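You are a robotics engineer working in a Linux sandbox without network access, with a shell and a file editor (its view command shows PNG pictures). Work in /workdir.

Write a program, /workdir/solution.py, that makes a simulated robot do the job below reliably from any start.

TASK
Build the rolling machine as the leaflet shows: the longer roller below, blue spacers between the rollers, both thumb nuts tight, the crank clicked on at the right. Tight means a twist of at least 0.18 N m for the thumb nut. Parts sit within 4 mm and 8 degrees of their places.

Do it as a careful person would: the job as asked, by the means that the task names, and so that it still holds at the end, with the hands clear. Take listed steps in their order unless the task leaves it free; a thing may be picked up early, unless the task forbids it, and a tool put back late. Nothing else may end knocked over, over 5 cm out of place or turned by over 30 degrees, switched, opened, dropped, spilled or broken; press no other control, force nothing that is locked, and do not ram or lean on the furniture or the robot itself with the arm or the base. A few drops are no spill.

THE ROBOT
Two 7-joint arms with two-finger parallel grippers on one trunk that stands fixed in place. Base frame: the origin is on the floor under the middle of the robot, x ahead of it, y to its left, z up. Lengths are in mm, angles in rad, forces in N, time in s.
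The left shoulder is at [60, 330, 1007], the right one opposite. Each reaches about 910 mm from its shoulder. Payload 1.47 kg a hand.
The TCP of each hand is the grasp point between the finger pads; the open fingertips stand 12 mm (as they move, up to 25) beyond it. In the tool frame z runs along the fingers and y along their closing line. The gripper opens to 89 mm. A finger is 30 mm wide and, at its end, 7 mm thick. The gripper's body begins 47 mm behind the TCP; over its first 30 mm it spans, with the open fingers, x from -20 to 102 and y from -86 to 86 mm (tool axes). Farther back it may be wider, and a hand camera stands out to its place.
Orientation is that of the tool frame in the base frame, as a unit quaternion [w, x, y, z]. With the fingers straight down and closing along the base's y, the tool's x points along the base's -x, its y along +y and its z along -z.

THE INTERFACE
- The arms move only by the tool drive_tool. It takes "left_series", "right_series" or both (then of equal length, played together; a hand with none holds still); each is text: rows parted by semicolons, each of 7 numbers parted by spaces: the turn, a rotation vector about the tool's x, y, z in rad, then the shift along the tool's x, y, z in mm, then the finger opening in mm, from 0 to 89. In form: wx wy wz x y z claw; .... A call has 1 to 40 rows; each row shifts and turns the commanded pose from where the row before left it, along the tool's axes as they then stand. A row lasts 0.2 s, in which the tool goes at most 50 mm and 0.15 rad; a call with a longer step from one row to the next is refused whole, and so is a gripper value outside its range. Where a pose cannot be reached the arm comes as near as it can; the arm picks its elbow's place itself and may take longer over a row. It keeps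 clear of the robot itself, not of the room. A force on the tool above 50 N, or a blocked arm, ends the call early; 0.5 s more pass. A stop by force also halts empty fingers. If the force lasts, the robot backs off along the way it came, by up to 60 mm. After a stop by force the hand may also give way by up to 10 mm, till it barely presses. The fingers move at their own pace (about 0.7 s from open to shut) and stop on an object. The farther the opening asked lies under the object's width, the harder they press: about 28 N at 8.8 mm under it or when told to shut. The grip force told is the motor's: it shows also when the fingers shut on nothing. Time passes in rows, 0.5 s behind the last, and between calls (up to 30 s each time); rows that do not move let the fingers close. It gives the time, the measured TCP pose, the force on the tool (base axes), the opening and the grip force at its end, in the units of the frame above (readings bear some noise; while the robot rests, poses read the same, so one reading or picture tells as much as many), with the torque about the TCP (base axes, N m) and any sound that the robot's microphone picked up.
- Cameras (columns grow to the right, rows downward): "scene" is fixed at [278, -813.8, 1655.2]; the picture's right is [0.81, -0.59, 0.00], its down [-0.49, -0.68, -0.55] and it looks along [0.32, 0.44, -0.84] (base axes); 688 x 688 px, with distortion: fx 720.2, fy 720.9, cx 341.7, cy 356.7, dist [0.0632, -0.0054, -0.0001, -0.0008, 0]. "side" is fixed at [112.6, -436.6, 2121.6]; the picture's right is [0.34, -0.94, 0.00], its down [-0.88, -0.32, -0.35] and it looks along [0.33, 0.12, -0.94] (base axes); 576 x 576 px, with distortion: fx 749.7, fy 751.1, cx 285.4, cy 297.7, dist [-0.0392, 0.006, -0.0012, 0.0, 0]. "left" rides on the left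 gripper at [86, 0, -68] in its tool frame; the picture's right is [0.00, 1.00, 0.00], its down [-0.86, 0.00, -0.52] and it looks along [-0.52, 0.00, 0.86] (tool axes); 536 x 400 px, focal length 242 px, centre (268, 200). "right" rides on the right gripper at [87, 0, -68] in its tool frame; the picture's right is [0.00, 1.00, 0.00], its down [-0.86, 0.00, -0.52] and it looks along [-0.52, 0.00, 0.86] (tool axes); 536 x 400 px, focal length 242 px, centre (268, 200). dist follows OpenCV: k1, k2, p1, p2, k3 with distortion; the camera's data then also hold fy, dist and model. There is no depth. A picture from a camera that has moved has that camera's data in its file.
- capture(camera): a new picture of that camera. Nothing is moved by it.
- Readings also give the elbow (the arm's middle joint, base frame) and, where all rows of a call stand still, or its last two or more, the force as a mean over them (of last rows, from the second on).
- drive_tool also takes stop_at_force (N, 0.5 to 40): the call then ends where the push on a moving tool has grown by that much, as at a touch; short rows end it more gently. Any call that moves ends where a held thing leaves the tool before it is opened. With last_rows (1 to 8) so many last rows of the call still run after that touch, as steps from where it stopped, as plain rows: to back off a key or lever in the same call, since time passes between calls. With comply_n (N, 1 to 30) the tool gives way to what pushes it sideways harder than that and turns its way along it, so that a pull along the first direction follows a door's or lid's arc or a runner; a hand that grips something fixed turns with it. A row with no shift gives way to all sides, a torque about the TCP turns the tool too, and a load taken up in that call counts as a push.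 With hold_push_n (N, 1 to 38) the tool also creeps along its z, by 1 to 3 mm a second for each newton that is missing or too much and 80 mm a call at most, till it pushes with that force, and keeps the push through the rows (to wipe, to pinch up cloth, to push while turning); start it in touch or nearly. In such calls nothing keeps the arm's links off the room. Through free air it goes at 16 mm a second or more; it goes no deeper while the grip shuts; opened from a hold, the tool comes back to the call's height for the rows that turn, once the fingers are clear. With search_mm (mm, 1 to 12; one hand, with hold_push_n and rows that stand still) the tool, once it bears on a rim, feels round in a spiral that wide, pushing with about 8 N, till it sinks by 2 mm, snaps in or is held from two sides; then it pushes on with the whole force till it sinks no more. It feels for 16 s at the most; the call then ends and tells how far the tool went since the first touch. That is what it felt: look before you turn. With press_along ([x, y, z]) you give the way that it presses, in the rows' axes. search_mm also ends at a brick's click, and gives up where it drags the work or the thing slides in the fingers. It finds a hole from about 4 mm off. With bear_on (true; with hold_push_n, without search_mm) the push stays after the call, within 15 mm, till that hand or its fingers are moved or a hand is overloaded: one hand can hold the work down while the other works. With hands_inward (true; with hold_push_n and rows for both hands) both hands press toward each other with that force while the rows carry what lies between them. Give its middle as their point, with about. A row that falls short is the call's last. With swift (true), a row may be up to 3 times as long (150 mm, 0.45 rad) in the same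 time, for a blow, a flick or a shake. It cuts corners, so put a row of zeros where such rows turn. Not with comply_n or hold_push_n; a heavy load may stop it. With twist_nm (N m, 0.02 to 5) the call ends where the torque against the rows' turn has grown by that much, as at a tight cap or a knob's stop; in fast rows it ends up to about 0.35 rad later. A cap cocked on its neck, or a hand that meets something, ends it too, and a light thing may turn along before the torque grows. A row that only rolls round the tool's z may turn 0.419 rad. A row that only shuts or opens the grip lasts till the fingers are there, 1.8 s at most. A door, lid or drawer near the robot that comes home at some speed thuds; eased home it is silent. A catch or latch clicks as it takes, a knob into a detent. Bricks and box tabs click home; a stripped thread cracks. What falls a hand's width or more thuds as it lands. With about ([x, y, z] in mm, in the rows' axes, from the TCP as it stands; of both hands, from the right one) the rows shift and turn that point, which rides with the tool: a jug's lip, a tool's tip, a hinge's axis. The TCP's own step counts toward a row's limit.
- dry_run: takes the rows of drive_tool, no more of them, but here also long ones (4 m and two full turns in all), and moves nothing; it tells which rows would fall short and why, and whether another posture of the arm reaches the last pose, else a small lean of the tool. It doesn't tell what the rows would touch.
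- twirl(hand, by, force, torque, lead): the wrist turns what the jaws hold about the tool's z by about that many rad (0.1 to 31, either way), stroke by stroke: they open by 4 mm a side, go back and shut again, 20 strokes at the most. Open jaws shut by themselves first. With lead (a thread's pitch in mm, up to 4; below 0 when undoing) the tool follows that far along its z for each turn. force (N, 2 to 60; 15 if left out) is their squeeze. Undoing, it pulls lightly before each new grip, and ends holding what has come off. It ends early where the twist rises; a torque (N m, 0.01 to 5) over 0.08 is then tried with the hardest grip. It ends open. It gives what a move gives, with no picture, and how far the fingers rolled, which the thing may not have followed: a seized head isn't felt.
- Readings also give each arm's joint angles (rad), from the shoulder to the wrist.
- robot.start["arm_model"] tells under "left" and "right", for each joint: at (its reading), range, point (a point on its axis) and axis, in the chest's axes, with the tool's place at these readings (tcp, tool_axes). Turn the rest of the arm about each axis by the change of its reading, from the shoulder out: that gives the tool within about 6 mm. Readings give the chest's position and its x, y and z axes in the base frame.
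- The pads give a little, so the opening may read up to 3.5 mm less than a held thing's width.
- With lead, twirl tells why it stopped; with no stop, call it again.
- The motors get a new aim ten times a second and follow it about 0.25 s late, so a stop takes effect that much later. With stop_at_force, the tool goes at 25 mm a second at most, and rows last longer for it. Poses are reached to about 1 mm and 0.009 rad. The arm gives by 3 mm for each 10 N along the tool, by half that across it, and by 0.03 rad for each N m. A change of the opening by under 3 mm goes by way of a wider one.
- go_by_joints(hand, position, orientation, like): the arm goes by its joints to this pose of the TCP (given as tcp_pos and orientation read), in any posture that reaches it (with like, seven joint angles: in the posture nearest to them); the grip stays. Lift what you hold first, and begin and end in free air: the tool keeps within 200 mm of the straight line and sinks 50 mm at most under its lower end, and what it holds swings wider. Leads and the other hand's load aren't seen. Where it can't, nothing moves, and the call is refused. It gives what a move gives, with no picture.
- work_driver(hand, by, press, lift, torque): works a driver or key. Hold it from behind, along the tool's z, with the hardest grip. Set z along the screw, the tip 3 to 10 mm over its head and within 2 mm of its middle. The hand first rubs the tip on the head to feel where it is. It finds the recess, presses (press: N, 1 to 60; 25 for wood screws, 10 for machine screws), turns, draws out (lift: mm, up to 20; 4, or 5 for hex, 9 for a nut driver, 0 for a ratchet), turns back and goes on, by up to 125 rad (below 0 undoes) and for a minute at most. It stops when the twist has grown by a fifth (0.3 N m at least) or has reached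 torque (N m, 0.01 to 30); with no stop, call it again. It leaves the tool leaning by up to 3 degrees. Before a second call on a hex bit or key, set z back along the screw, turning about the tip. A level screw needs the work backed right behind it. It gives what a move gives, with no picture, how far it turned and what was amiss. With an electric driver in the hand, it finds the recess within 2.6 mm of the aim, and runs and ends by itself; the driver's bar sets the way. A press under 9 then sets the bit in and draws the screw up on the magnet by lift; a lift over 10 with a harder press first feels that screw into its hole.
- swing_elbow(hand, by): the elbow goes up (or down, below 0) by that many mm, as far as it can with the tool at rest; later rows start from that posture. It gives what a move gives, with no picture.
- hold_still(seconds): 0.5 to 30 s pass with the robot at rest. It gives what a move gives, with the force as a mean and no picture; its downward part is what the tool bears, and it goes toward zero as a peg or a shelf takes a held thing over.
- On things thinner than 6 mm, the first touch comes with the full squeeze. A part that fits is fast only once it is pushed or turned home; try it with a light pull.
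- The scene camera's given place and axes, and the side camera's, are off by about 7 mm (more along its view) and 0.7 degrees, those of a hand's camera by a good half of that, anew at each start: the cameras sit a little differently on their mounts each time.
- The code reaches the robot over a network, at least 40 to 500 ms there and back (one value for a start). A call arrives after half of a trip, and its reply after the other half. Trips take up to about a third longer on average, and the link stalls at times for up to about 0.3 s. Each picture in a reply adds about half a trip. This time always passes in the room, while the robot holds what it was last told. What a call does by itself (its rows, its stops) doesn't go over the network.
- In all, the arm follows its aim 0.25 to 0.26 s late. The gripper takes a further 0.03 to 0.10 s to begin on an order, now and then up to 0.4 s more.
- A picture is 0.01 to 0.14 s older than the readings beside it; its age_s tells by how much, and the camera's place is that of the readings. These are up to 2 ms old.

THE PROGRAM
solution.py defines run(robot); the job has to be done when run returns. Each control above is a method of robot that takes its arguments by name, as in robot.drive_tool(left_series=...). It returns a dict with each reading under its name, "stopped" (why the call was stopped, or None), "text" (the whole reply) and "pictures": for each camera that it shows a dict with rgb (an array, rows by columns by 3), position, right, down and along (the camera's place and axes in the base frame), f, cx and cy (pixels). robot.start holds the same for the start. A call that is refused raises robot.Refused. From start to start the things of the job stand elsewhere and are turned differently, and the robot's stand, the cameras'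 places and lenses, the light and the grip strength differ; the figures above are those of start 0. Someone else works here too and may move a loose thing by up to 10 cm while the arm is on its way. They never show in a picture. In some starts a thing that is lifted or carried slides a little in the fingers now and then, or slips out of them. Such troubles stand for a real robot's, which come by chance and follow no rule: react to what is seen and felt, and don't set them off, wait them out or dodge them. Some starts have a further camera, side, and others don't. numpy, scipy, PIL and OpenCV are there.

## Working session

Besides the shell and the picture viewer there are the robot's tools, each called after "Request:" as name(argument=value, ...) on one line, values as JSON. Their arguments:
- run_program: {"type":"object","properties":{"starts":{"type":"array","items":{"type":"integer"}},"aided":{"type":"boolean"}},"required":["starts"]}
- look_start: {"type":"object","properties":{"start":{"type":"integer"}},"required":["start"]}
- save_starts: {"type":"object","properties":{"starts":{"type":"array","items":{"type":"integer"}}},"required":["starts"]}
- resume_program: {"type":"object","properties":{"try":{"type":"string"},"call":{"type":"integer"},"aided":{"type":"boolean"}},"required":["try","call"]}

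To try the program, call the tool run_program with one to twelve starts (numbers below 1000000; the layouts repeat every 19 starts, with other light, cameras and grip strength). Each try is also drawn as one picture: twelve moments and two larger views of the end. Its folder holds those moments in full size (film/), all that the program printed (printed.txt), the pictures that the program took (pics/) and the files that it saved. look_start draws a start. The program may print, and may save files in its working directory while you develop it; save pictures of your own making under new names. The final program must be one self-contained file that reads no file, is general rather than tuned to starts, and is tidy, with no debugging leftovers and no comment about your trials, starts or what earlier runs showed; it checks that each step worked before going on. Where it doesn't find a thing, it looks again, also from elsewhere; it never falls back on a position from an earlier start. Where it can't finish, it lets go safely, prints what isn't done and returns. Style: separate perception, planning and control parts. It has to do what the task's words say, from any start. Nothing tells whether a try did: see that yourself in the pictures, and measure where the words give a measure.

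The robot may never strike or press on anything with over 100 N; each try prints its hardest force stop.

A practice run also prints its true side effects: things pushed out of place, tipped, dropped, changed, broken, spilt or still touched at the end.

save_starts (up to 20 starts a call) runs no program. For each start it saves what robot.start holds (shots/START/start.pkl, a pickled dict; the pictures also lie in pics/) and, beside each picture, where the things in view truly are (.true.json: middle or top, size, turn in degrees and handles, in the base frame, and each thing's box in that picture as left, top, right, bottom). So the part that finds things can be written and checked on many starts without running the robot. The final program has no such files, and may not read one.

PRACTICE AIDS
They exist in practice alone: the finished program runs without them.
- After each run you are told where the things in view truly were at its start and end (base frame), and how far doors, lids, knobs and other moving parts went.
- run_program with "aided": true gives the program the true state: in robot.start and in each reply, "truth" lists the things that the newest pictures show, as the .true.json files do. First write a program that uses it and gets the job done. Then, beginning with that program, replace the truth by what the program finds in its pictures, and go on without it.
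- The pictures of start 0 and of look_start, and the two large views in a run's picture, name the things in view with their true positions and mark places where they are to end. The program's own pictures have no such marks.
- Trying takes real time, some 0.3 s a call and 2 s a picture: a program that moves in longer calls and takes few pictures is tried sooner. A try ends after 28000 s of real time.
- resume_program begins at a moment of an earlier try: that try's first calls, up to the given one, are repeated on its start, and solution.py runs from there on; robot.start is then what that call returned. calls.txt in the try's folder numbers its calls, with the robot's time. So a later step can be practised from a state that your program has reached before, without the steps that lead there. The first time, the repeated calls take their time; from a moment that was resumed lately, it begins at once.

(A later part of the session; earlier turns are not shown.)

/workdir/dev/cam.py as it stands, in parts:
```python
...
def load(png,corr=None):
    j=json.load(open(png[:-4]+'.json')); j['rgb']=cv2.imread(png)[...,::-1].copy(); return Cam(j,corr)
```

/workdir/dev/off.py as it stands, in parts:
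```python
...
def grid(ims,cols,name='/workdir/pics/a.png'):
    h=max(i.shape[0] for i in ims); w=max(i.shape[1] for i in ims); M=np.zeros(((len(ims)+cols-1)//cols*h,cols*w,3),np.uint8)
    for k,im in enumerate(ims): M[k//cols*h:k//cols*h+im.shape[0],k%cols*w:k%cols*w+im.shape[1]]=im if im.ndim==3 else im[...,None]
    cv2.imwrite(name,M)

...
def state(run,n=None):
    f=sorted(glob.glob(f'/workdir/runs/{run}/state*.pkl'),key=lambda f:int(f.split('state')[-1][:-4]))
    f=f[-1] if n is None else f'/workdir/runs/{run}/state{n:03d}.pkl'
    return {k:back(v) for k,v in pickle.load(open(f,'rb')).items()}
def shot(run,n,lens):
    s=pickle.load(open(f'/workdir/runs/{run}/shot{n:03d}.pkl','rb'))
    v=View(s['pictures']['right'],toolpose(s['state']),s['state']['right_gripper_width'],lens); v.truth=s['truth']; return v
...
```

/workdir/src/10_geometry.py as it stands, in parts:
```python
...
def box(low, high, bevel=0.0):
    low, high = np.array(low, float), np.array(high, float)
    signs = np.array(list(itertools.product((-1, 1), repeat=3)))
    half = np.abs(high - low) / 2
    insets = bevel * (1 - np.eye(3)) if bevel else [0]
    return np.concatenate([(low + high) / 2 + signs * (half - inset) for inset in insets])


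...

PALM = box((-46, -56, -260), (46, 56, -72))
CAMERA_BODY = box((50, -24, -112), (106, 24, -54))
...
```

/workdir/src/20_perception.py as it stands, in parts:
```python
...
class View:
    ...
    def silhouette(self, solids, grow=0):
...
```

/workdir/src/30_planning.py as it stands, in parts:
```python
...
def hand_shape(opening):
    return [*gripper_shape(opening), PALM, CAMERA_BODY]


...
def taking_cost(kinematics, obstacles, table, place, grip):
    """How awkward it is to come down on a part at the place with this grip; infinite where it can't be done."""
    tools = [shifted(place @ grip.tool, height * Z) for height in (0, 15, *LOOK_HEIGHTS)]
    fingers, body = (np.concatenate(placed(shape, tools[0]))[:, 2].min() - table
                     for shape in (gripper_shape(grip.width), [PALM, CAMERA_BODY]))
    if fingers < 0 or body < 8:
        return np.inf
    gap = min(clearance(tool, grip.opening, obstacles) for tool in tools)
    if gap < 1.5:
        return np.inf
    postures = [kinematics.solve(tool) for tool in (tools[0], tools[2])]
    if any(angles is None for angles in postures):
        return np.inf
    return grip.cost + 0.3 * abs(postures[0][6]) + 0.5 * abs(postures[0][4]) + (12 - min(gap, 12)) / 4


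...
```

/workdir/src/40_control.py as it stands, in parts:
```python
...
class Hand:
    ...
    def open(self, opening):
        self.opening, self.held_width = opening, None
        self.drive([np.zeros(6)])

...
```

```bash
cd /workdir && cat src/40_control.py && cat src/50_job.py
```

```text
# =============================================================================
# Control
# =============================================================================
class Mishap(Exception):
    """A step didn't go as planned; the job may try it again."""


class Hand:
    """Moves of one arm.

    Rows count from the commanded pose, which isn't told, and the joints stick and slip around it.
    So `aim` estimates it from the rows sent and the poses read, with `doubt` as its variance.
    """
    STICKING = 0.4

    def __init__(self, robot, name):
        self.robot, self.name = robot, name
        self.opening = OPEN
        self.held_width = None
        self.take(robot.start)

    def reading(self, key):
        return self.reply[f"{self.name}_{key}"]

    @property
    def pose(self):
        w, x, y, z = self.reading("orientation")
        return pose(self.reading("tcp_pos"), Rotation.from_quat([x, y, z, w]).as_matrix())

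    @property
    def width(self):
        return self.reading("gripper_width")

    @property
    def angles(self):
        return np.array(self.reading("joint angles"))

    def take(self, reply):
        """Takes the reply of a call after which the commanded pose is known from the reading alone."""
        self.reply = reply
        self.aim, self.doubt = self.pose, self.STICKING ** 2

    def check_hold(self):
        if self.held_width and self.width < 0.5 * self.held_width:
            self.held_width = None
            self.take(self.reply)
            raise Mishap("it slipped out of the fingers")

    def drive(self, rows, **options):
        """Plays rows of turn and shift; False if they were cut short."""
        for first in range(0, len(rows), 40):
            series = "; ".join(" ".join(f"{value:.5f}" for value in (*row, self.opening)) for row in rows[first:first + 40])
            self.reply = self.robot.drive_tool(**{f"{self.name}_series": series}, **options)
            self.check_hold()
            if self.reply["stopped"]:
                self.take(self.reply)
                return False
        return True

    def move(self, *goals, step=45.0, **options):
        """Goes through the poses on straight lines, `step` mm to a row at most; False if it was cut short."""
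        rows = []
        for goal in goals:
            spin, shift = rotation_vector(inverse(self.aim) @ goal), goal[:3, 3] - self.aim[:3, 3]
            count = int(max(np.linalg.norm(shift) / step, np.linalg.norm(spin) / 0.145)) + 1
            for number in range(count):
                axes = self.aim[:3, :3] @ Rotation.from_rotvec(spin * number / count).as_matrix()
                rows.append(np.r_[spin, axes.T @ shift] / count)
            self.aim = goal
            self.doubt += (0.008 * np.linalg.norm(shift)) ** 2 + (3 * np.linalg.norm(spin)) ** 2 + 0.01
        if not self.drive(rows, **options):
            return False
        miss = inverse(self.aim) @ self.pose
        gain = 1.0 if np.linalg.norm(miss[:3, 3]) > 3 else self.doubt / (self.doubt + self.STICKING ** 2)
        self.aim = nudged(self.aim, gain * np.r_[miss[:3, 3], rotation_vector(miss)])
        self.doubt = gain * self.STICKING ** 2
        return True

    def go(self, *goals, force=8.0):
        """Goes slowly through poses near things, and expects no touch."""
        if not self.move(*goals, step=10, stop_at_force=force):
            raise Mishap("the hand met something")

    def settle(self, goal, rounds=4):
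        """Goes to a near pose as exactly as the arm can."""
        for _ in range(rounds):
            self.go(goal)
            distance, angle = difference(self.pose, goal)
            if distance < 0.5 and angle < 0.3 and self.doubt < 0.08:
                break
        if difference(self.pose, goal)[0] > 3:
            raise Mishap("the arm doesn't get there")

    def feel(self, by, force, step=2.0):
        """Goes by the given shift or till a touch; returns how far it went."""
        start = self.aim[:3, 3]
        self.move(shifted(self.aim, by), step=step, stop_at_force=force)
        return (self.pose[:3, 3] - start) @ by / np.linalg.norm(by)

    def search(self, direction, force, radius):
        """Presses along the direction and feels round for the hole; returns how far it went."""
        start = self.pose
        self.drive([np.zeros(6)] * 3, hold_push_n=force, search_mm=radius, press_along=(direction @ start[:3, :3]).tolist())
        self.take(self.reply)
        return (self.pose[:3, 3] - start[:3, 3]) @ direction

    def open(self, opening):
        self.opening, self.held_width = opening, None
        self.drive([np.zeros(6)])

    def grip(self, width):
        """Shuts the fingers; True if they stop on something of about that width."""
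        self.open(0.0)
        if abs(self.width - width) < 2.5:
            self.held_width = self.width
        return self.held_width is not None

    def twirl(self, by, **options):
        """Turns what is between the fingers; returns why that stopped, if it did."""
        self.held_width = None
        self.take(self.robot.twirl(hand=self.name, by=by, **options))
        self.opening = self.width
        return self.reply["stopped"]

    def swing(self, goal, angles):
        """Goes by the joints, into the posture nearest to the angles."""
        x, y, z, w = Rotation.from_matrix(goal[:3, :3]).as_quat().tolist()
        try:
            self.take(self.robot.go_by_joints(hand=self.name, position=goal[:3, 3].tolist(), orientation=[w, x, y, z],
                                              like=angles.tolist()))
        except self.robot.Refused as refusal:
            raise Mishap("the arm can't change its posture") from refusal
        self.check_hold()

    def picture(self):
        return self.robot.capture(camera=self.name)["pictures"][self.name]


# =============================================================================
# The job
# =============================================================================
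STEPS = (("drive roller", 0), ("spacer", LEFT), ("spacer", RIGHT), ("plain roller", 0),
         ("pressure block", LEFT), ("pressure block", RIGHT), ("bridge plate", 0),
         ("thumb nut", LEFT), ("thumb nut", RIGHT), ("feed plate", 0), ("crank", 0))
NUT_TORQUE = 0.27

# Viewpoints: the camera's place from the frame's foot, and the hand's side and tilt.
ROUND_THE_FRAME = (((0, 40, 280), 90, 10), ((60, 0, 270), 0, 0), ((-30, 0, 280), 0, 30), ((0, -20, 280), -90, 25),
                   ((0, -170, 240), -90, -15), ((-130, -70, 240), -150, -15))
OVER_THE_TABLE = (((-60, -340, 310), -90, 25), ((10, -230, 300), 0, 30), ((-90, -230, 300), 0, 5), ((-90, 0, 300), 0, 5),
                  ((-70, 215, 290), 0, 5), ((10, 215, 290), 0, 25), ((80, 0, 320), 0, 20))


def name_of(kind, end):
    return {LEFT: "left ", RIGHT: "right ", 0: ""}[end] + kind


class Builder:
    def __init__(self, robot):
        self.robot = robot
        self.hand = Hand(robot, "right")
        self.kinematics = Kinematics(robot.start, "right")
        self.lens = Lens()
        self.scene = None
        self.held = None        # the part in the hand, posed in tool axes
        self.grip = None        # the grip last chosen
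        self.origin = None      # where the held part lay
        self.way_out = []       # tool poses that lead away from the things, the next one last

    # ---- getting about and looking
    def travel(self, goal, via=()):
        hand = self.hand
        body = hand_points(round(hand.width if self.held else hand.opening))
        if self.held:
            body = np.r_[body, apply(self.held.pose, shape_points(self.held.kind))]
        sides = self.kinematics.side(hand.pose, hand.angles[6]), self.kinematics.side(goal)
        path = route(self.scene, hand.pose, goal, sides, body, via)
        if difference(hand.pose, path[0])[0] > 3:
            hand.go(path[0])
        if not hand.move(*path[1:]):
            raise Mishap("the arm was stopped on its way")
        distance, angle = difference(hand.pose, path[-1])
        angles = self.kinematics.solve(path[-1], 0.03)
        if angles is not None and (distance > 8 or angle > 4 or np.abs(angles - hand.angles)[3:].max() > 1.6):
            high = pose((*(self.scene.frame[:2, 3] + (-100, -100)), self.scene.table + 330), hand.pose[:3, :3])
            hand.go(shifted(hand.pose, 40 * Z))
            hand.move(high)
            hand.swing(pose(high[:3, 3], goal[:3, :3]), angles)
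            hand.move(*route(self.scene, hand.pose, goal, (sides[1], sides[1]), body))
        if difference(path[-1], goal)[0] > 3:
            hand.go(goal)

    def look(self):
        return View(self.hand.picture(), self.hand.pose, self.hand.width, self.lens)

    def look_from(self, viewpoints):
        views = []
        for offset, side, tilt in viewpoints:
            self.hand.opening = OPEN
            self.travel(camera_pose(self.scene.frame[:3, 3] + offset, side, tilt))
            views.append(self.look())
        return views

    def set_up(self):
        """Parks the left hand, finds the frame and the hand camera's offset, and looks for all parts."""
        left = Hand(self.robot, "left")
        left.move(pose((330, 300, 1120), left.pose[:3, :3]))
        first, second = (camera_pose(position, 0, 30) for position in ((540, -440, 1120), (560, -120, 1120)))
        self.hand.swing(first, self.kinematics.solve(first))
        picture = self.hand.picture()
        self.lens.table_hue = learn_table_hue(picture["rgb"])
        views = [View(picture, self.hand.pose, self.hand.width, self.lens)]
        self.hand.move(second)
        views.append(self.look())
        scene = self.scene = Scene(find_frame(views).pose)
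        close = self.look_from(ROUND_THE_FRAME)
        for reach in (15, 3):
            fit = fit_outline(close, FRAME, "red", scene.frame, (20, 20, 10, 0, 0, 5), reach, calibrate=True)
            scene.frame = fit.pose
        if fit.support < 0.4:
            raise Mishap("the frame isn't found")
        views += self.look_from(OVER_THE_TABLE)
        scene.leaflet = [find_leaflet(views + close, scene.frame)]
        scene.update(views + close[:2], SHAPES)
        note("frame", scene.frame, fit.support, self.lens.mount, [(p.kind, p.pose, p.support) for p in scene.loose])

    def survey(self, aside):
        """Looks again for the parts that are still to be built in, from viewpoints moved `aside`."""
        views = self.look_from([(np.add(offset, aside), side, tilt) for offset, side, tilt in OVER_THE_TABLE])
        self.scene.update(views, {kind for kind, _ in STEPS[len(self.scene.built):]})
        note("survey", [(p.kind, p.pose, p.support) for p in self.scene.loose])

    def look_at_post(self, end):
        """A view of the post's outside, between the open fingers."""
        self.hand.opening = OPEN
        self.travel(self.scene.frame @ pose((0, end * 135, 160), hand_axes(end * 90)))
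        return self.look()

    # ---- taking and laying down
    def pick(self, part, grip):
        """Takes the part, if close looks on the way down still show it there."""
        hand, views = self.hand, []
        self.grip, hand.opening = grip, grip.opening
        self.travel(shifted(part.pose @ grip.tool, LOOK_HEIGHTS[0] * Z))
        self.way_out = [hand.aim]
        for height in LOOK_HEIGHTS:
            if views:
                hand.go(shifted(part.pose @ grip.tool, height * Z))
            views.append(self.look())
            seen = refit(views, part, self.scene.covers)
            filled = likeness_within(views[-1:], seen.solids, MATERIALS[part.kind], self.scene.covers) or 0
            note("  seen", part.kind, seen.support, filled, inverse(part.pose) @ seen.pose)
            show(views[-1], seen.solids)
            if seen.support < 0.25 or filled < 0.5:
                raise Mishap("it isn't where it was")
            part.pose = seen.pose
        tool = part.pose @ grip.tool
        hand.settle(shifted(tool, 24 * Z), 2)
        hand.go(shifted(tool, Z), force=5)
        hand.settle(tool, 2)
        if not hand.grip(grip.width):
            raise Mishap("the fingers missed it")
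        self.scene.loose.remove(part)
        self.held, self.origin = Part(part.kind, inverse(hand.pose) @ part.pose), part.pose
        note("  gripped", hand.width, self.held.pose @ grip.tool)
        hand.go(shifted(hand.aim, 25 * Z), force=12)
        self.way_out = []

    def let_go(self):
        self.hand.open(self.grip.release)
        self.held = None

    def back_out(self):
        while self.way_out:
            self.hand.go(self.way_out.pop(), force=15)

    def lay_down(self, place):
        """Sets the held part down by feel."""
        kind = self.held.kind
        self.travel(shifted(place, 25 * Z) @ inverse(self.held.pose))
        self.way_out = [shifted(self.hand.aim, 15 * Z)]
        self.held = fit_held(self.look(), self.held)
        self.hand.settle(shifted(place, 15 * Z) @ inverse(self.held.pose), 2)
        self.hand.feel(-22 * Z, 4)
        self.let_go()
        self.scene.loose.append(Part(kind, place))
        self.scene.loose.insert(0, self.scene.loose.pop())
        self.back_out()

    def fetch(self, kind, end):
        """Takes a part of the kind in a grip for fitting it; returns its seat in the frame's axes."""
        for part in [part for part in self.scene.loose if part.kind == kind]:
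            plan = plan_fitting(self.kinematics, self.scene, part, end)
            if plan is None and (move := plan_moving(self.kinematics, self.scene, part)):
                note("  moving", move[0].tool, move[1])
                self.pick(part, move[0])
                self.lay_down(move[1])
                part = self.scene.loose[0]
                plan = plan_fitting(self.kinematics, self.scene, part, end)
            if plan:
                self.pick(part, plan[0])
                return plan[1]
        raise Mishap("none is found that can be taken")

    # ---- fitting
    def line_up(self, target, via=()):
        """Holds the part right before its seat, by a look at both; returns the shift that is left to go."""
        scene, shifts = self.scene, way_in(self.held.kind)
        if self.way_out:
            self.back_out()
        else:
            self.travel(scene.frame @ shifted(target, shifts[0]) @ inverse(self.held.pose), via)
        view = self.look()
        self.held = fit_held(view, self.held)
        load = placed(SHAPES[self.held.kind], view.tool @ self.held.pose)
        fit = fit_outline([view], FRAME, "red", scene.frame, (1.5, 1.5, 0.5, 0, 0, 0.1), 3, load + scene.machine[len(FRAME):])
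        note("  frame", fit.support, fit.points, inverse(scene.frame) @ fit.pose)
        show(view, load, placed(FRAME, fit.pose))
        tools = [fit.pose @ shifted(target, shift) @ inverse(self.held.pose) for shift in shifts]
        self.way_out = tools[:1]
        for tool in tools[1:-2]:
            self.hand.go(tool)
            self.way_out.append(tool)
        self.hand.settle(tools[-2])
        self.way_out.append(tools[-2])
        note("  above", inverse(tools[-2]) @ self.hand.pose)
        return tools[-1][:3, 3] - tools[-2][:3, 3]

    def push_in(self, way, tolerance=3.0):
        """Pushes the part along the way, feeling round if it is stopped; True if it gets to the end."""
        length = np.linalg.norm(way)
        went = self.hand.feel(way * (length + 2) / length, 10)
        note("  pushed", went, "of", length)
        if went < length - tolerance:
            went += self.hand.search(way / length, 10, 3)
            note("  searched", went, "of", length)
        return went > length - tolerance

    def drop_in(self, way):
        """Starts a spacer or block in its slot, and feels whether it slides on down when let go."""
        went = self.hand.feel(way, 10, 1.5)
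        note("  pushed", went, "of", np.linalg.norm(way))
        self.hand.open(self.grip.release)
        return not self.hand.grip(self.grip.width)

    def screw_on(self, way):
        """Sets the nut on the stud and turns it till it is tight."""
        hand = self.hand
        note("  pushed", hand.feel(way * 0.6, 4, 1))
        self.held = None
        for _ in range(6):
            stopped = hand.twirl(31, lead=1.5, torque=NUT_TORQUE)
            show(self.look())
            if stopped:
                break
        if "torque asked for" not in (stopped or ""):
            raise Mishap("it doesn't get tight")
        return True

    def click_on(self, way):
        """Pushes the crank onto the stub till it clicks, and tries it with a light pull."""
        hand, length = self.hand, np.linalg.norm(way)
        direction = way / length
        went = hand.feel(way, 8, 1)
        note("  pushed", went, "of", length)
        if went < 8:
            went += hand.search(direction, 10, 3)
            note("  searched", went, "of", length)
        went += hand.feel(direction * (length - went + 14), 32, 1)
        note("  pushed", went, "of", length)
        show(self.look())
        hand.feel(-3 * direction, 30)
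        hand.open(self.grip.release)
        hand.grip(self.grip.width)
        pulled = hand.feel(-10 * direction, 4, 1)
        note("  pulled", pulled)
        return pulled < 7

    def fit(self, kind, end):
        target = self.fetch(kind, end)
        fasten = {"spacer": self.drop_in, "pressure block": self.drop_in, "thumb nut": self.screw_on,
                  "crank": self.click_on}.get(kind, self.push_in)
        via = apply(self.scene.frame, [(-115, -POST_Y - 30, 0), (-115, POST_Y - 30, 0)]) if end == LEFT else ()
        for _ in range(3):
            if fasten(self.line_up(target, via)):
                self.let_go()
                self.back_out()
                return
        raise Mishap("it doesn't go in")

    def sits(self, kind, end):
        """Whether a look from the side shows the part in its seat."""
        part = Part(kind, self.scene.frame @ seat(kind, end))
        for post in (LEFT, RIGHT) if kind == "feed plate" else (end or RIGHT,):
            view = self.look_at_post(post)
            value = presence(view, part, self.scene.machine)
            note("  presence", kind, post, value)
            show(view, part.solids)
            if value < 0.3:
                return False
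        return True

    def recover(self):
        """Gets the hand clear, and lays what it still holds back where it lay."""
        if self.hand.held_width is None and self.grip:
            self.let_go()
        self.back_out()
        if self.held:
            self.lay_down(self.origin)

    def install(self, kind, end):
        for attempt in range(4):
            try:
                self.fit(kind, end)
                if self.sits(kind, end):
                    self.scene.built.append(Part(kind, self.scene.frame @ seat(kind, end)))
                    return
                raise Mishap("it isn't seen in its place")
            except Mishap as mishap:
                print(f"The {name_of(kind, end)}: {mishap}.")
                note("MISHAP", kind, end, mishap)
                self.recover()
                self.survey(attempt * np.array([-8, (-1) ** attempt * 20, -10]))
        raise Mishap(f"the {name_of(kind, end)} can't be fitted")

    def build(self):
        if self.scene is None:
            self.set_up()
        for step in STEPS[len(self.scene.built):]:
            mark(self)
            note("STEP", step)
            self.install(*step)

    def withdraw(self):
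        if self.scene:
            self.recover()
            self.travel(pose(self.scene.frame[:3, 3] + (-120, -200, 260), hand_axes(0)))


def run(robot):
    builder = Builder(robot)
    for action in (builder.build, builder.withdraw):
        try:
            action()
        except Mishap as mishap:
            print(f"Stopped: {mishap}.")
    missing = STEPS[len(builder.scene.built):] if builder.scene else STEPS
    print("Not done: " + ", ".join(name_of(*step) for step in missing) if missing else "The machine is built.")
```

```bash
cd /workdir && sed -n 150,232p src/20_perception.py; cat dev/hook.py; cat dev/mk.sh; cat dev/off.py; cat dev/lg.sh; cat dev/t11.py; cat dev/t22.py; ls dev; ls runs | head -80; nproc
```

```text
    clarity = np.maximum(clarity, dimmer)
    contrast = np.linalg.norm(windows[..., 4:6].mean(axis=-1) - windows[..., 7:9].mean(axis=-1), axis=-1)
    merit = clarity * np.sqrt(contrast / (inner + outer + 10).mean(axis=-1)) / (1 + 0.5 * (steps[6:-6] / reach) ** 2)
    rows, best = np.arange(len(pixels)), merit.argmax(axis=1)
    inner, outer, window = inner[rows, best], outer[rows, best], windows[rows, best]
    change = inner - outer
    share = np.einsum("nck,nc->nk", window - outer[..., None], change) / ((change ** 2).sum(axis=1)[:, None] + 1e-6)
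    return steps[best + 6] + np.clip((share[:, 2:11].sum(axis=1) - 4.5) * 0.5, -1.5, 1.5), clarity[rows, best]


def robust_solve(residuals, start, prior, spread, softness, rounds=3):
    """Gauss-Newton with Cauchy weights; the unknowns are held to `prior` within `spread`."""
    free = np.flatnonzero(spread)
    x = start.copy()
    for _ in range(rounds):
        values = residuals(x)
        slopes = np.array([(residuals(x + 1e-3 * spread * np.eye(len(x))[k]) - values) * 1e3 for k in free]).T
        weights = 1 / (1 + (values / softness) ** 2)
        normal = slopes.T @ (slopes * weights[:, None]) + np.eye(len(free))
        pull = slopes.T @ (weights * values) + (x - prior)[free] / spread[free]
        x[free] -= spread[free] * np.linalg.solve(normal, pull)
    return x


@dataclass
class Fit:
    pose: np.ndarray
    support: float      # the share of the visible outline that was found in the pictures
    points: int         # how many outline points were visible


def fit_outline(views, shape, material, guess, spread, reach, covers=(), calibrate=False):
    """Moves the shape from `guess` till its outline lies on the edges in the views.

    `spread` tells how far it may be off along (mm) and about (degrees) its own axes, `reach` how far (mm)
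    edges are sought. With `calibrate` the camera's place on its mount is fitted as well.
    """
    lens = views[0].lens
    spread = np.r_[spread[:3], np.radians(spread[3:]), [5, 5, 8, 0.01, 0.01, 0.01] if calibrate else np.zeros(6)]
    x, prior = np.r_[np.zeros(6), lens.mount], np.zeros(12)
    support, visible = 0.0, 0
    for stage in (reach, reach, reach / 2, reach / 4, 0, 0):
        current = nudged(guess, x)
        seen, visible = [], 0
        for view in views:
            points, pixels, normals = outline(view, placed(shape, current), [*view.hand, *covers])
            visible += len(points)
            if len(points):
                pixel_reach = np.ceil(max(2.0, stage * view.scale_at(current[:3, 3])))
                offsets, clarity = find_edges(view, pixels, normals, pixel_reach, material)
                good = clarity > 0.3
                edges = pixels + normals * offsets[:, None]
                seen.append((view, apply(inverse(current), points[good]), edges[good], normals[good], pixel_reach))
        if sum(len(entry[1]) for entry in seen) < 8:
            return Fit(guess, 0.0, visible)

        def residuals(values):
            moved = nudged(guess, values)
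            return np.concatenate([((view.project(apply(moved, local), nudged(view.given, values[6:])) - edges)
                                    * normals).sum(axis=1) for view, local, edges, normals, _ in seen])

        x = robust_solve(residuals, x, prior, spread, max(entry[4] for entry in seen) / 4)
        lens.mount = x[6:].copy()
        support = np.count_nonzero(np.abs(residuals(x)) < 1.0) / visible
    return Fit(nudged(guess, x), support, visible)


def likeness_within(views, solids, material, covers=()):
    """The mean likeness of what the views show where the solids would be; None if they show too little."""
    values = [view.likeness(material)[view.silhouette(solids) & ~view.silhouette([*view.hand, *covers], 2)]
              for view in views if view.shows(np.concatenate(solids).mean(axis=0))]
    values = np.concatenate(values) if values else []
    return float(np.mean(values)) if len(values) >= 12 else None


class TopMap:
    """A rectangle of the table on which the views are laid out, as seen from above."""
    CELL = 2.0

    def __init__(self, low, high):
        self.origin = np.array(low[:2], float)
        self.cells = tuple(int(n) for n in (np.array(high[:2]) - self.origin) / self.CELL)



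# ---- development hooks (not part of the final program) ----
import pickle as _pk, builtins as _b, traceback as _tb
np.set_printoptions(suppress=True, linewidth=250, precision=2)
_log = open('log.txt', 'w'); _n = [0, 0, 0]
def _fmt(a):
    if isinstance(a, np.ndarray) and a.shape == (4, 4):
        return '<%s %s>' % (a[:3, 3].round(1), np.degrees(rotation_vector(a)).round(1))
    if isinstance(a, (list, tuple)): return '(' + ' '.join(_fmt(x) for x in a) + ')'
    if isinstance(a, (float, np.floating)): return '%.2f' % a
    return str(a)
def note(*a):
    _log.write(' '.join(_fmt(x) for x in a) + '\n'); _log.flush()
def show(v, *sets):
    im = (255 * (v.image[..., ::-1] / 255) ** 0.7).astype(np.uint8); k = 2
    im = cv2.resize(im, None, fx=k, fy=k, interpolation=cv2.INTER_CUBIC)
    for n, sol in enumerate(sets):
        if len(sol):
            for a in outline(v, sol, v.hand)[1]: cv2.circle(im, tuple(np.int32(((a + .5) * k - .5) * 16)), 8, [(0, 255, 255), (255, 255, 0), (255, 0, 255)][n % 3], -1, cv2.LINE_AA, 4)
    cv2.imwrite('show%03d.jpg' % _n[0], im); note('    SHOW', _n[0]); _n[0] += 1
def mark(b):
    d = {k: v for k, v in b.__dict__.items() if k not in ('robot', 'hand')}
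    def plain(v):
        if isinstance(v, list): return [plain(x) for x in v]
        if hasattr(v, '__dict__'): return ('@', type(v).__name__, {k: plain(x) for k, x in v.__dict__.items()})
        return v
    _pk.dump({k: plain(v) for k, v in d.items()}, open('state%03d.pkl' % _n[1], 'wb')); note('MARK', _n[1])
def _restore(b, blob):
    import base64, zlib
    def back(v):
        if isinstance(v, list): return [back(x) for x in v]
        if isinstance(v, tuple) and len(v) == 3 and isinstance(v[0], str) and v[0] == '@':
            o = object.__new__(globals()[v[1]]); o.__dict__.update({k: back(x) for k, x in v[2].items()}); return o
        return v
    b.__dict__.update({k: back(v) for k, v in _pk.loads(zlib.decompress(base64.b64decode(blob))).items()})
class _Spy:
    def __init__(s, r): s._r = r; s.start = r.start; s.Refused = r.Refused; s.last = r.start
    def __getattr__(s, name):
        f = getattr(s._r, name)
        def g(**k):
            _n[1] += 1
            try: r = f(**k)
            except s.Refused as e:
                note('      #%d' % _n[1], name, 'REFUSED', e); raise
            if name == 'capture':
                _pk.dump(dict(pictures=r['pictures'], truth=r.get('truth'), state={k: v for k, v in s.last.items() if k not in ('pictures', 'arm_model')}), open('shot%03d.pkl' % _n[2], 'wb')); note('      #%d' % _n[1], 'SHOT', _n[2]); _n[2] += 1
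            elif 'right_tcp_pos' in r:
                s.last = r
                note('      #%d' % _n[1], name, len(k.get('right_series', '').split(';')), {a: b for a, b in k.items() if 'series' not in a and a not in ('hand', 'like', 'position', 'orientation')} or '', 't', r['time'], r['right_tcp_pos'], 'F', r['right_contact_force'], 'M', r['right_torque'], 'w', r['right_gripper_width'], r['right_gripper_force'], 'q', np.round(r['right_joint angles'], 1), r['stopped'] or '', {a: b for a, b in r.items() if a not in s.start and a != 'truth' and 'mean force' not in a and 'joints allow' not in a} or '')
            else: note('      #%d' % _n[1], name, r['text'][:400])
            return r
        return g
_run = run
def run(robot):
    try: _run(_Spy(robot))
    except Exception: note(_tb.format_exc()); print(_tb.format_exc()[-600:])
#!/bin/sh
cd /workdir && cat src/*.py dev/hook.py "$@" > solution.py && python3 -c "import ast;ast.parse(open('solution.py').read())" && wc -l solution.py
import sys,glob,pickle,time
sys.path.insert(0,'/workdir/dev')
import numpy as np
np.set_printoptions(suppress=True,linewidth=200,precision=2)
for f in sorted(glob.glob('/workdir/src/*.py')): exec(compile(open(f).read(),f,'exec'))
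def toolpose(st,h='right'):
    q=st[h+'_orientation']; return pose(st[h+'_tcp_pos'],Rotation.from_quat([q[1],q[2],q[3],q[0]]).as_matrix())
def views(path,lens):
    S=pickle.load(open(path,'rb'))
    return [View(s['pictures']['right'],toolpose(s['state']),s['state']['right_gripper_width'],lens) for s in S],S
def draw(v,sets,k=1.0,crop=None,gam=0.7):
    im=(255*(v.image[...,::-1]/255)**gam).astype(np.uint8); o=np.zeros(2)
    if crop is not None:
        c,r=crop; o=np.clip(np.round(c).astype(int)-r,0,v.size-2*r); im=im[o[1]:o[1]+2*r,o[0]:o[0]+2*r]
    im=cv2.resize(im,None,fx=k,fy=k,interpolation=cv2.INTER_CUBIC)
    for n,(sol,cov) in enumerate(sets):
        for a in outline(v,sol,cov)[1]: cv2.circle(im,tuple(np.int32(((a-o+.5)*k-.5)*16)),8,[(0,255,255),(255,0,255),(255,255,0),(0,255,0)][n%4],-1,cv2.LINE_AA,4)
    return im
def grid(ims,cols,name='/workdir/pics/a.png'):
    h=max(i.shape[0] for i in ims); w=max(i.shape[1] for i in ims); M=np.zeros(((len(ims)+cols-1)//cols*h,cols*w,3),np.uint8)
    for k,im in enumerate(ims): M[k//cols*h:k//cols*h+im.shape[0],k%cols*w:k%cols*w+im.shape[1]]=im if im.ndim==3 else im[...,None]
    cv2.imwrite(name,M)

def note(*a): pass
def show(*a): pass
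def back(v):
    if isinstance(v, list): return [back(x) for x in v]
    if isinstance(v, tuple) and len(v) == 3 and isinstance(v[0], str) and v[0] == '@':
        o = object.__new__(globals()[v[1]]); o.__dict__.update({k: back(x) for k, x in v[2].items()}); return o
    return v
def state(run,n=None):
    f=sorted(glob.glob(f'/workdir/runs/{run}/state*.pkl'),key=lambda f:int(f.split('state')[-1][:-4]))
    f=f[-1] if n is None else f'/workdir/runs/{run}/state{n:03d}.pkl'
    return {k:back(v) for k,v in pickle.load(open(f,'rb')).items()}
def shot(run,n,lens):
    s=pickle.load(open(f'/workdir/runs/{run}/shot{n:03d}.pkl','rb'))
    v=View(s['pictures']['right'],toolpose(s['state']),s['state']['right_gripper_width'],lens); v.truth=s['truth']; return v
def tp(t):
    n={'gap spacer':'spacer'}.get(t['name'],t['name']); c=np.array(t['centre'])
    if n=='crank': a=np.radians(t['yaw']); return n,pose(c-21*np.array([np.cos(a),np.sin(a),1]),turn(Z,t['yaw']))
    if 'roller' in n: R=turn(Z,t['yaw']+180); return n,pose(c+(R[:,1]*9.5 if 'drive' in n else 0),R)
    return n,pose(c-[0,0,t['size'][2]/2],turn(Z,t['yaw']+90))
#!/bin/sh
# lg.sh run from to : condensed log between call numbers
awk -v a=$2 -v b=$3 '{ if (match($0,/#[0-9]+ /)) n=substr($0,RSTART+1,RLENGTH-2)+0 } n>=a && n<=b {print}' /workdir/runs/$1/log.txt | sed -E "s/drive_tool //; s/\{'stop_at_force': ([0-9.]+)\}/f\1/; s/ M \([^)]*\)//; s/ q \[[^]]*\]//; s/\(right hand\): the force on the tool changed by as much as was asked;.*/TOUCH/; s/([0-9]\.[0-9])0/\1/g; s/^ +//" | cut -c1-200
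from off import *
redo='-r' in sys.argv
for run in [a for a in sys.argv[1:] if a[0]!='-']:
    st=state(run); sc=st['scene']; V=[shot(run,n,st['lens']) for n in range(12)]
    if redo: t0=time.time(); sc.update(V[:2]+V[8:12]+V[2:4],SHAPES); print('t',round(time.time()-t0,1))
    T=[tp(t) for t in {(t['name'],tuple(t['centre'])):t for v in V for t in v.truth}.values()]; T=[t for t in T if t[0] in SHAPES]
    out=[]; used=[]
    for n,P in T:
        m=[p for p in sc.loose if p.kind==n and np.linalg.norm(p.pose[:3,3]-P[:3,3])<8]
        out.append(f'{n[:5]} {m[0].support:.2f}' if m else f'MISSED {n} {P[:2,3]}'); used+=m
    print(run,len(T),'frame',sc.frame[:2,3].round(),round(heading(sc.frame[:,0]),1),' '.join(out),'| FALSE',[(p.kind,p.pose[:2,3].round(),round(p.support,2)) for p in sc.loose if p not in used])
    if '-p' in sys.argv:
        kin=st['kinematics']; out=[]; t0=time.time()
        for kind,end in STEPS:
            ps=[p for p in sc.loose if p.kind==kind]
            if not ps: out.append('NONE '+kind); sc.built.append(Part(kind,sc.frame@seat(kind,end))); continue
            p=ps[0]; plan=plan_fitting(kin,sc,p,end)
            if plan is None:
                mv=plan_moving(kin,sc,p)
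                out.append(f'{kind}: MOVE '+('NONE' if mv is None else f'{mv[0].tool[:3,3].round()} c{mv[0].cost:.1f} to {(mv[1][:2,3]-sc.frame[:2,3]).round()} {heading(mv[1][:,0]):.0f}'))
            else:
                t=sc.frame@plan[1]@plan[0].tool
                out.append(f'{kind[:5]} {(kin.side(t)):.0f}'+(f' y{(plan[1]@plan[0].tool)[1,3]:.0f} c{plan[0].cost:.1f}' if 'plate' in kind else ''))
            sc.loose.remove(p); sc.built.append(Part(kind,sc.frame@seat(kind,end)))
        print('    ',' | '.join(out),round(time.time()-t0,1))
from off import *
D=pickle.load(open('/workdir/runs/012_start8/grip.pkl','rb')); print(len(D))
ims=[]
for i in (0,2,3,4,5,6)[:len(D)]:
    if i>=len(D): continue
    pic,T,w=D[i]; v=View(pic,T,w,Lens())
    k=1.9; side=i==5
    # rectify onto the tool's plane
    u,z=np.meshgrid(np.arange(-105,105,1/k),np.arange(-190,40,1/k))
    P=np.dstack([u,0*u,z]) if side else np.dstack([0*u,u,z])
    px=v.project(apply(T,P)).astype(np.float32)
    im=cv2.remap((255*(v.image[...,::-1]/255)**.5).astype(np.uint8),px[...,0],px[...,1],cv2.INTER_CUBIC)
    for s in [*gripper_shape(w),PALM,CAMERA_BODY]:
        q=s[:,[0 if side else 1,2]]; h=cv2.convexHull(np.int32((q+(105,190))*k)); cv2.polylines(im,[h],True,(0,255,255),1)
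    cv2.putText(im,'%.0f'%w,(4,16),0,.6,(255,255,255),2); ims.append(im)
grid(ims,3)
ba.py
cal.pkl
cam.py
crop.py
e1.py
e2.py
e3.py
e4.py
fit.py
hook.py
lg.sh
lib0.py
lib1.py
meas.py
mk.sh
mont.py
off.py
res.py
t1.py
t10.py
t11.py
t2.py
t20.py
t21.py
t22.py
t23.py
t3.py
t4.py
t5.py
t6.py
t7.py
t8.py
t9.py
x0.npy
x1.py
x2.py
x3.py
x4.py
x5.py
x_grip.py
x_res.py
x_setup.py
002_start0
003_start0
004_start0
005_start1
005_start10
005_start11
005_start13
005_start15
005_start16
005_start17
005_start2
005_start4
005_start7
006_start0
007_start0
008_start0
008_start2
009_start0
009_start1
009_start10
009_start11
009_start2
009_start3
009_start4
009_start5
009_start6
009_start7
009_start8
009_start9
010_start2
011_start10
011_start11
011_start12
011_start13
011_start14
011_start15
011_start16
011_start17
011_start18
011_start7
011_start8
011_start9
012_start8
2
```

```bash
cd /workdir && cp -r src src_v2 && python3 - <<'EOF'
import re
p='src/10_geometry.py'; s=open(p).read()
a=s.index('PALM = box(')
s=s[:a]+'''PALM = [np.r_[box((-24, -54, -54), (24, 54, -56)), box((-40, -54, -138), (40, 54, -140))],
        box((-46, -56, -260), (46, 56, -140)), box((-56, -20, -124), (0, 20, -80))]
CAMERA_BODY = np.r_[box((70, -20, -108), (118, 20, -60)), box((35, -8, -135), (45, 8, -115))]
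CAMERA_IN_TOOL = np.array([87.0, 0.0, -68.0])
OPEN = 89.0


def link_angle(opening):
    """The fingers swing on 55 mm links; this is the links' angle (rad) to the closing line."""
    return np.arccos((opening / 2 - 9) / 55)


def fingertip(opening):
    """How far the fingertips stand beyond the TCP."""
    return 55 * np.sin(link_angle(opening)) - 30


def gripper_shape(opening):
    """The two fingers and their links, in tool axes."""
    tip, y, crank = fingertip(opening), opening / 2, link_angle(opening) - 0.54
    outer_link = [(y + 20, tip - 44), (y + 36, tip - 60), (35 + 57 * np.cos(crank), 57 * np.sin(crank) - 91), (35, -91), (y + 5, tip - 55)]
    finger = [box((-15.5, y, tip - 45), (15.5, y + 7, tip)), box((-11, y + 4, tip - 48), (11, y + 13, tip - 10)),
              np.r_[box((-16, y + 3, tip - 54), (16, y + 20, tip - 37)), box((-16, 8, -92), (16, 35, -80))],
              np.array([(x, *corner) for corner in outer_link for x in (-10, 10)])]
    return finger + [solid * (1, -1, 1) for solid in finger]


'''
open(p,'w').write(s)
p='src/30_planning.py'; s=open(p).read()
s=s.replace('[*gripper_shape(opening), PALM, CAMERA_BODY]','[*gripper_shape(opening), *PALM, CAMERA_BODY]').replace('[PALM, CAMERA_BODY]','[*PALM, CAMERA_BODY]')
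open(p,'w').write(s)
EOF
sed -i 's/\*gripper_shape(w),PALM,CAMERA_BODY/*gripper_shape(w),*PALM,CAMERA_BODY/' dev/t22.py && cd dev && python3 t22.py
```

```text
7
```

View /workdir/pics/a.png

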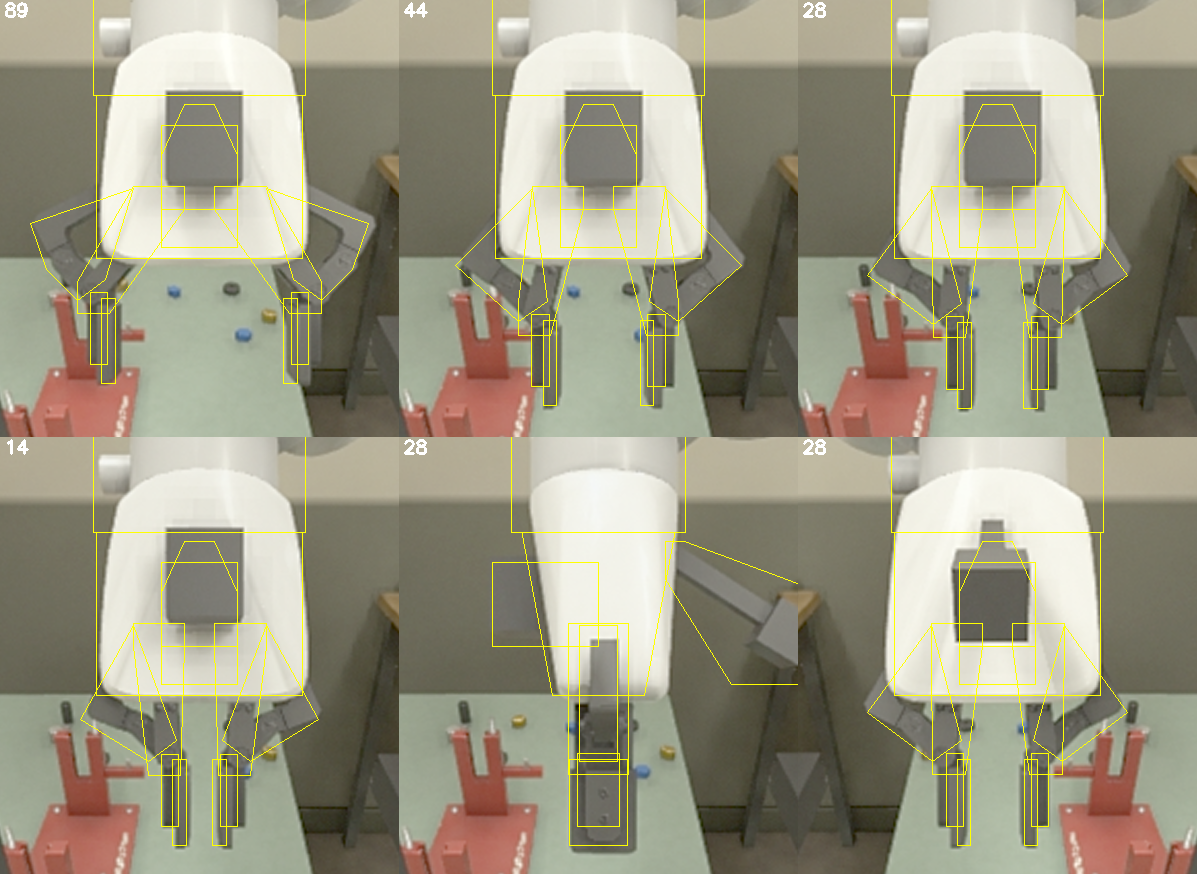

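```bash
cd /workdir/dev && cat > t24.py <<'EOF'
from off import *
run='011_start8'; st=state(run); ims=[]
seen=set()
for n in range(0,70):
    try: v=shot(run,n,st['lens'])
    except Exception: break
    w=round(pickle.load(open(f'/workdir/runs/{run}/shot{n:03d}.pkl','rb'))['state']['right_gripper_width']/3)
    if w in seen: continue
    seen.add(w)
    im=(255*(v.image[...,::-1]/255)**.6).astype(np.uint8)
    m=np.uint8(v.silhouette(v.hand,0)); c,_=cv2.findContours(m,cv2.RETR_LIST,cv2.CHAIN_APPROX_NONE); cv2.drawContours(im,c,-1,(0,255,255),1)
    ims.append(im[100:])
grid(ims[:9],3)
EOF
python3 t24.py
```

```text
(no output)
```

View /workdir/pics/a.png

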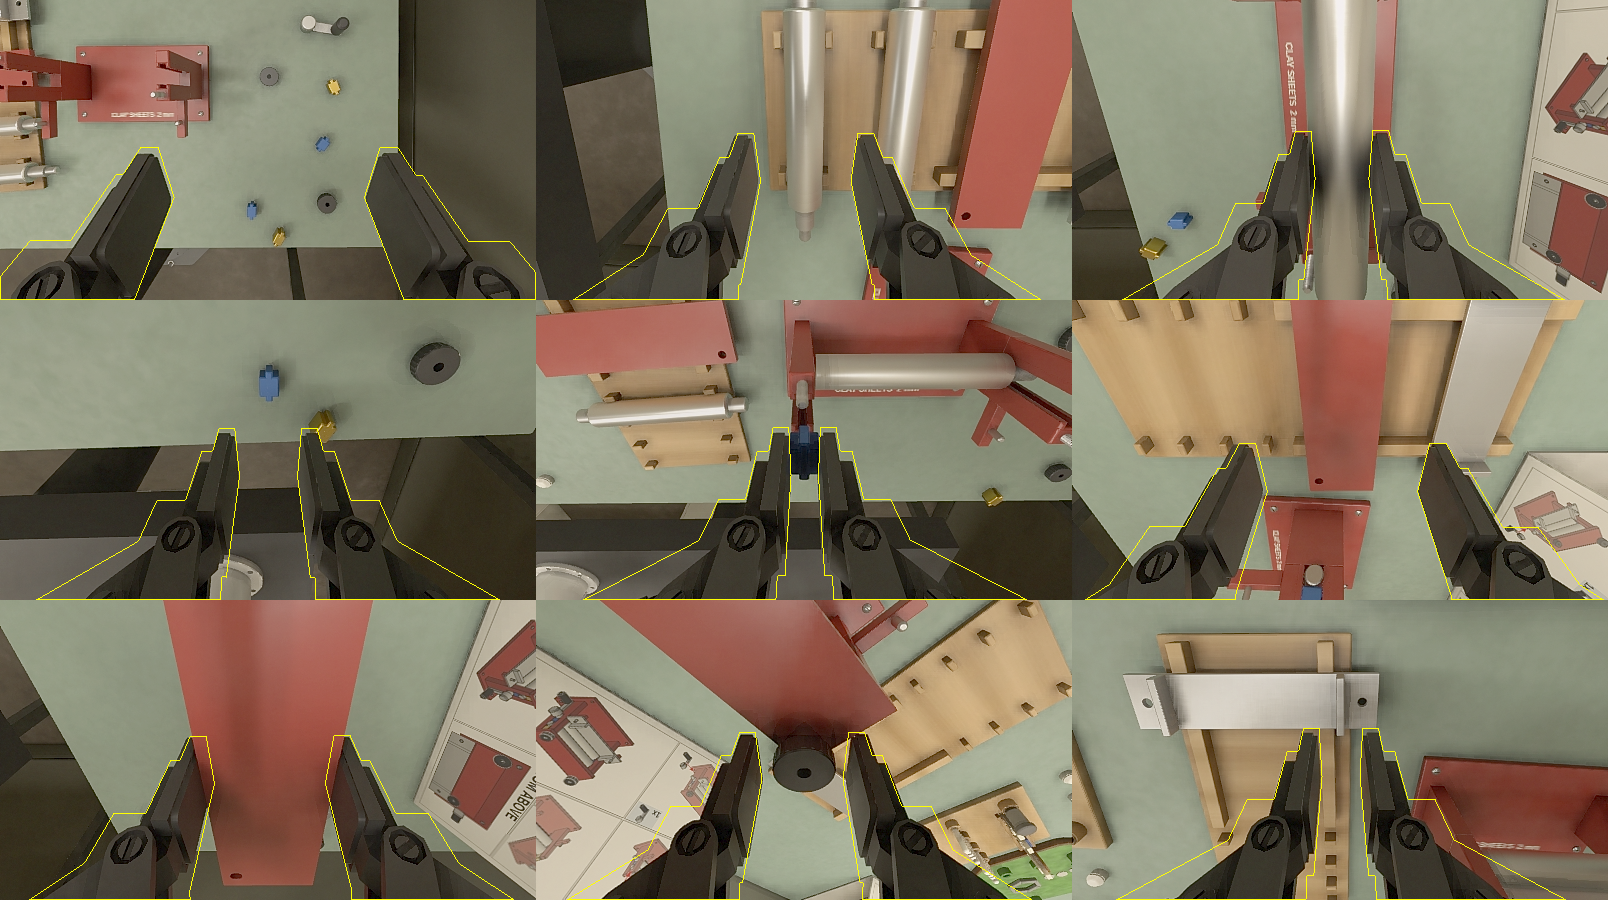

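```bash
cd /workdir/dev && cat t20.py; grep -n -B3 -A3 "in hand" ../runs/011_start15/log.txt | cut -c1-220 | head -40
```

```text
# true in-hand drift between grip and each in-hand look
from off import *
import re
def pos(l): return np.array([float(x) for x in re.search(r' t [\d.]+ \((.*?)\)',l)[1].split()])
for run in sys.argv[1:]:
    lens=state(run)['lens']; out=[]
    L=open(f'/workdir/runs/{run}/log.txt').read().split('\n')
    for i,l in enumerate(L):
        if 'SHOT' in l: sh=int(l.split()[-1])
        if 'gripped' in l:
            v=shot(run,sh,lens); tool=pose(pos(L[i-1]),v.tool[:3,:3]); first=True
            c=[t for t in v.truth if 'rack' not in t['name']]
            tip=apply(tool,(0,0,22))
            t0=min(c,key=lambda t:np.linalg.norm(np.array(t['centre'])-tip)-(60 if t['name']=='feed plate' and abs(tip[2]-768)<12 else 0)); p0=apply(inverse(tool),t0['centre']); name=t0['name']
        if 'in hand' in l and first:
            first=False
            v=shot(run,sh,lens); c=[(apply(inverse(v.tool),t['centre']),t) for t in v.truth if t['name']==name]
            if not c: continue
            p,t=min(c,key=lambda e:np.linalg.norm(e[0]-p0)); d=p-p0
            m=re.findall(r'([\d.]+) <\[(.*?)\]',l)
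            flag='*' if np.linalg.norm(d)>1.8 else ''
            out.append('%s%s(%.1f %.1f %.1f)%s'%(flag,name.split()[-1][:4] if 'plate' not in name else name[:4],*d,' t%d'%t['tilt'] if t['tilt']>1 and name!='crank' else ''))
    print(run[4:],' '.join(out))
52-      #44 drive_tool 8  t 91.80 (610.50 -258.70 938.30) F (0.30 0.30 -1.40) M (-0.06 0.01 0.01) w 27.70 27.50 q [-0.7  0.4  0.9  1.8 -0.1  1.1 -1.4]  
53-      #45 drive_tool 4 {'stop_at_force': 8.0} t 93.60 (609.30 -255.30 907.50) F (0.30 0.80 -2.00) M (0.00 0.01 0.02) w 27.70 28.00 q [-0.7  0.5  0.9  1.8 -0.1  1.  -1.4]  
54-      #46 SHOT 17
55:  in hand 236 0.71 <[ 1.2  0.9 -1.5] [-0.  -0.5  0. ]> 0.71 <[ 1.3  0.9 -1.9] [-0.  -0.8  0.1]>
56-  frame 0.99 187 <[ 0.3 -0.3  0.2] [0. 0. 0.]>
57-    SHOW 2
58-      #47 drive_tool 1 {'stop_at_force': 8.0} t 95.30 (610.30 -258.10 898.10) F (-0.50 -0.30 -2.80) M (0.01 0.05 -0.02) w 27.70 27.90 q [-0.7  0.5  0.9  1.8 -0.2  1.  -1.4]  
--
91-      #69 drive_tool 15  t 136.40 (610.70 -168.50 930.50) F (0.70 0.70 -0.10) M (-0.05 0.02 0.03) w 14.10 27.80 q [-0.2  0.4  0.6  1.7 -0.3  1.1  0.5]  
92-      #70 drive_tool 1 {'stop_at_force': 8.0} t 137.40 (609.10 -167.30 922.10) F (-0.30 -0.50 0.00) M (0.01 0.00 0.05) w 14.10 27.80 q [-0.2  0.4  0.6  1.7 -0.3  1.1  0.5]  
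93-      #71 SHOT 21
94:  in hand 27 0.78 <[-0.3  0.7  0.5] [ 0.1  0.4 -0.2]> 0.90 <[-3.7  0.9  3.7] [ 0.1 -1.1  0.1]>
95-  frame 1.00 381 <[ 0.2 -0.1 -0. ] [ 0.  0. -0.]>
96-    SHOW 6
97-      #72 drive_tool 2 {'stop_at_force': 8.0} t 139.40 (615.60 -165.70 905.80) F (0.30 -0.20 -0.60) M (-0.01 0.00 -0.02) w 14.10 27.70 q [-0.2  0.5  0.6  1.7 -0.3  1.1  0.5]  
--
106-      #79 drive_tool 1 {'stop_at_force': 15} t 146.70 (613.20 -165.70 903.80) F (0.50 0.10 -0.50) M (0.02 -0.04 -0.01) w 14.20 27.50 q [-0.2  0.5  0.6  1.7 -0.3  1.   0.5]  
107-      #80 drive_tool 3 {'stop_at_force': 15} t 148.10 (614.40 -166.00 924.00) F (-0.20 -0.90 0.60) M (0.00 0.01 0.05) w 14.20 28.20 q [-0.2  0.4  0.6  1.7 -0.3  1.1  0.5]  
108-      #81 SHOT 22
109:  in hand 38 0.42 <[-1.1  0.3 -0.3] [ 0.1  0.4 -0. ]> 0.77 <[-2.2  0.1  7.6] [ 0.  30.3 -0. ]>
110-  frame 1.00 373 <[ 0.2 -0.2  0. ] [ 0.  0. -0.]>
111-    SHOW 7
112-      #82 drive_tool 4 {'stop_at_force': 8.0} t 150.40 (625.80 -164.10 915.70) F (-3.00 -1.40 -1.60) M (0.06 -0.21 -0.02) w 14.00 27.50 q [-0.1  0.8  0.5  1.1 -0.3  1.6  0.4] stopped in row 4 (right hand): the force 
--
116-      #85 drive_tool 14  t 156.30 (487.40 -584.00 838.20) F (0.20 0.20 -0.40) M (-0.03 0.04 0.02) w 14.00 28.00 q [-0.5  0.6 -0.1  1.5  0.1  1.5  0. ]  
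117-      #86 drive_tool 4 {'stop_at_force': 8.0} t 158.50 (477.20 -581.80 799.30) F (0.10 0.00 -1.00) M (0.01 -0.01 -0.02) w 14.00 28.10 q [-0.5  0.7 -0.1  1.6  0.1  1.4  0. ]  
118-      #87 SHOT 23
119:  in hand 22 0.82 <[-0.4 -0.7 -0.2] [-0.1  0.3 -0.1]> 0.82 <[ 0.2 -1.  -0.9] [-0.1  0.8 -0.1]>
120-      #88 drive_tool 2 {'stop_at_force': 8.0} t 159.80 (483.00 -584.70 787.50) F (0.30 -0.30 0.40) M (0.02 0.01 -0.01) w 14.00 27.70 q [-0.5  0.7 -0.1  1.5  0.1  1.4  0. ]  
121-      #89 drive_tool 1 {'stop_at_force': 8.0} t 160.70 (482.20 -584.50 788.90) F (-0.20 0.40 0.30) M (0.02 0.01 -0.03) w 14.00 27.80 q [-0.5  0.7 -0.1  1.5  0.1  1.4  0. ]  
122-      #90 drive_tool 12 {'stop_at_force': 4} t 163.80 (481.10 -584.70 770.60) F (-1.00 0.60 0.20) M (0.01 0.01 0.01) w 14.00 28.10 q [-0.5  0.7 -0.1  1.5  0.1  1.4  0. ] stopped in row 12 (right hand): the force on t
--
158-      #120 drive_tool 16  t 225.10 (610.10 -168.10 938.70) F (-0.40 0.30 0.40) M (-0.03 0.01 0.02) w 13.90 28.00 q [-0.   0.4  0.4  1.6 -0.2  1.1  0.4]  
159-      #121 drive_tool 2 {'stop_at_force': 8.0} t 226.40 (611.20 -167.90 920.10) F (0.40 0.70 0.20) M (-0.04 -0.01 0.04) w 13.90 27.40 q [-0.1  0.4  0.4  1.7 -0.2  1.1  0.4]  
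160-      #122 SHOT 33
161:  in hand 25 0.76 <[-0.1  1.   0.6] [0.  0.4 0.1]> 0.97 <[-2.5  1.1  2.8] [ 0.  -2.2  0.4]>
162-  frame 1.00 376 <[ 0.2 -0.1 -0.2] [ 0.  0. -0.]>
163-    SHOW 10
164-      #123 drive_tool 2 {'stop_at_force': 8.0} t 228.30 (611.90 -167.80 902.00) F (-0.30 0.30 0.20) M (-0.03 0.01 0.02) w 13.90 27.60 q [-0.1  0.4  0.4  1.7 -0.2  1.   0.4]  
--
```

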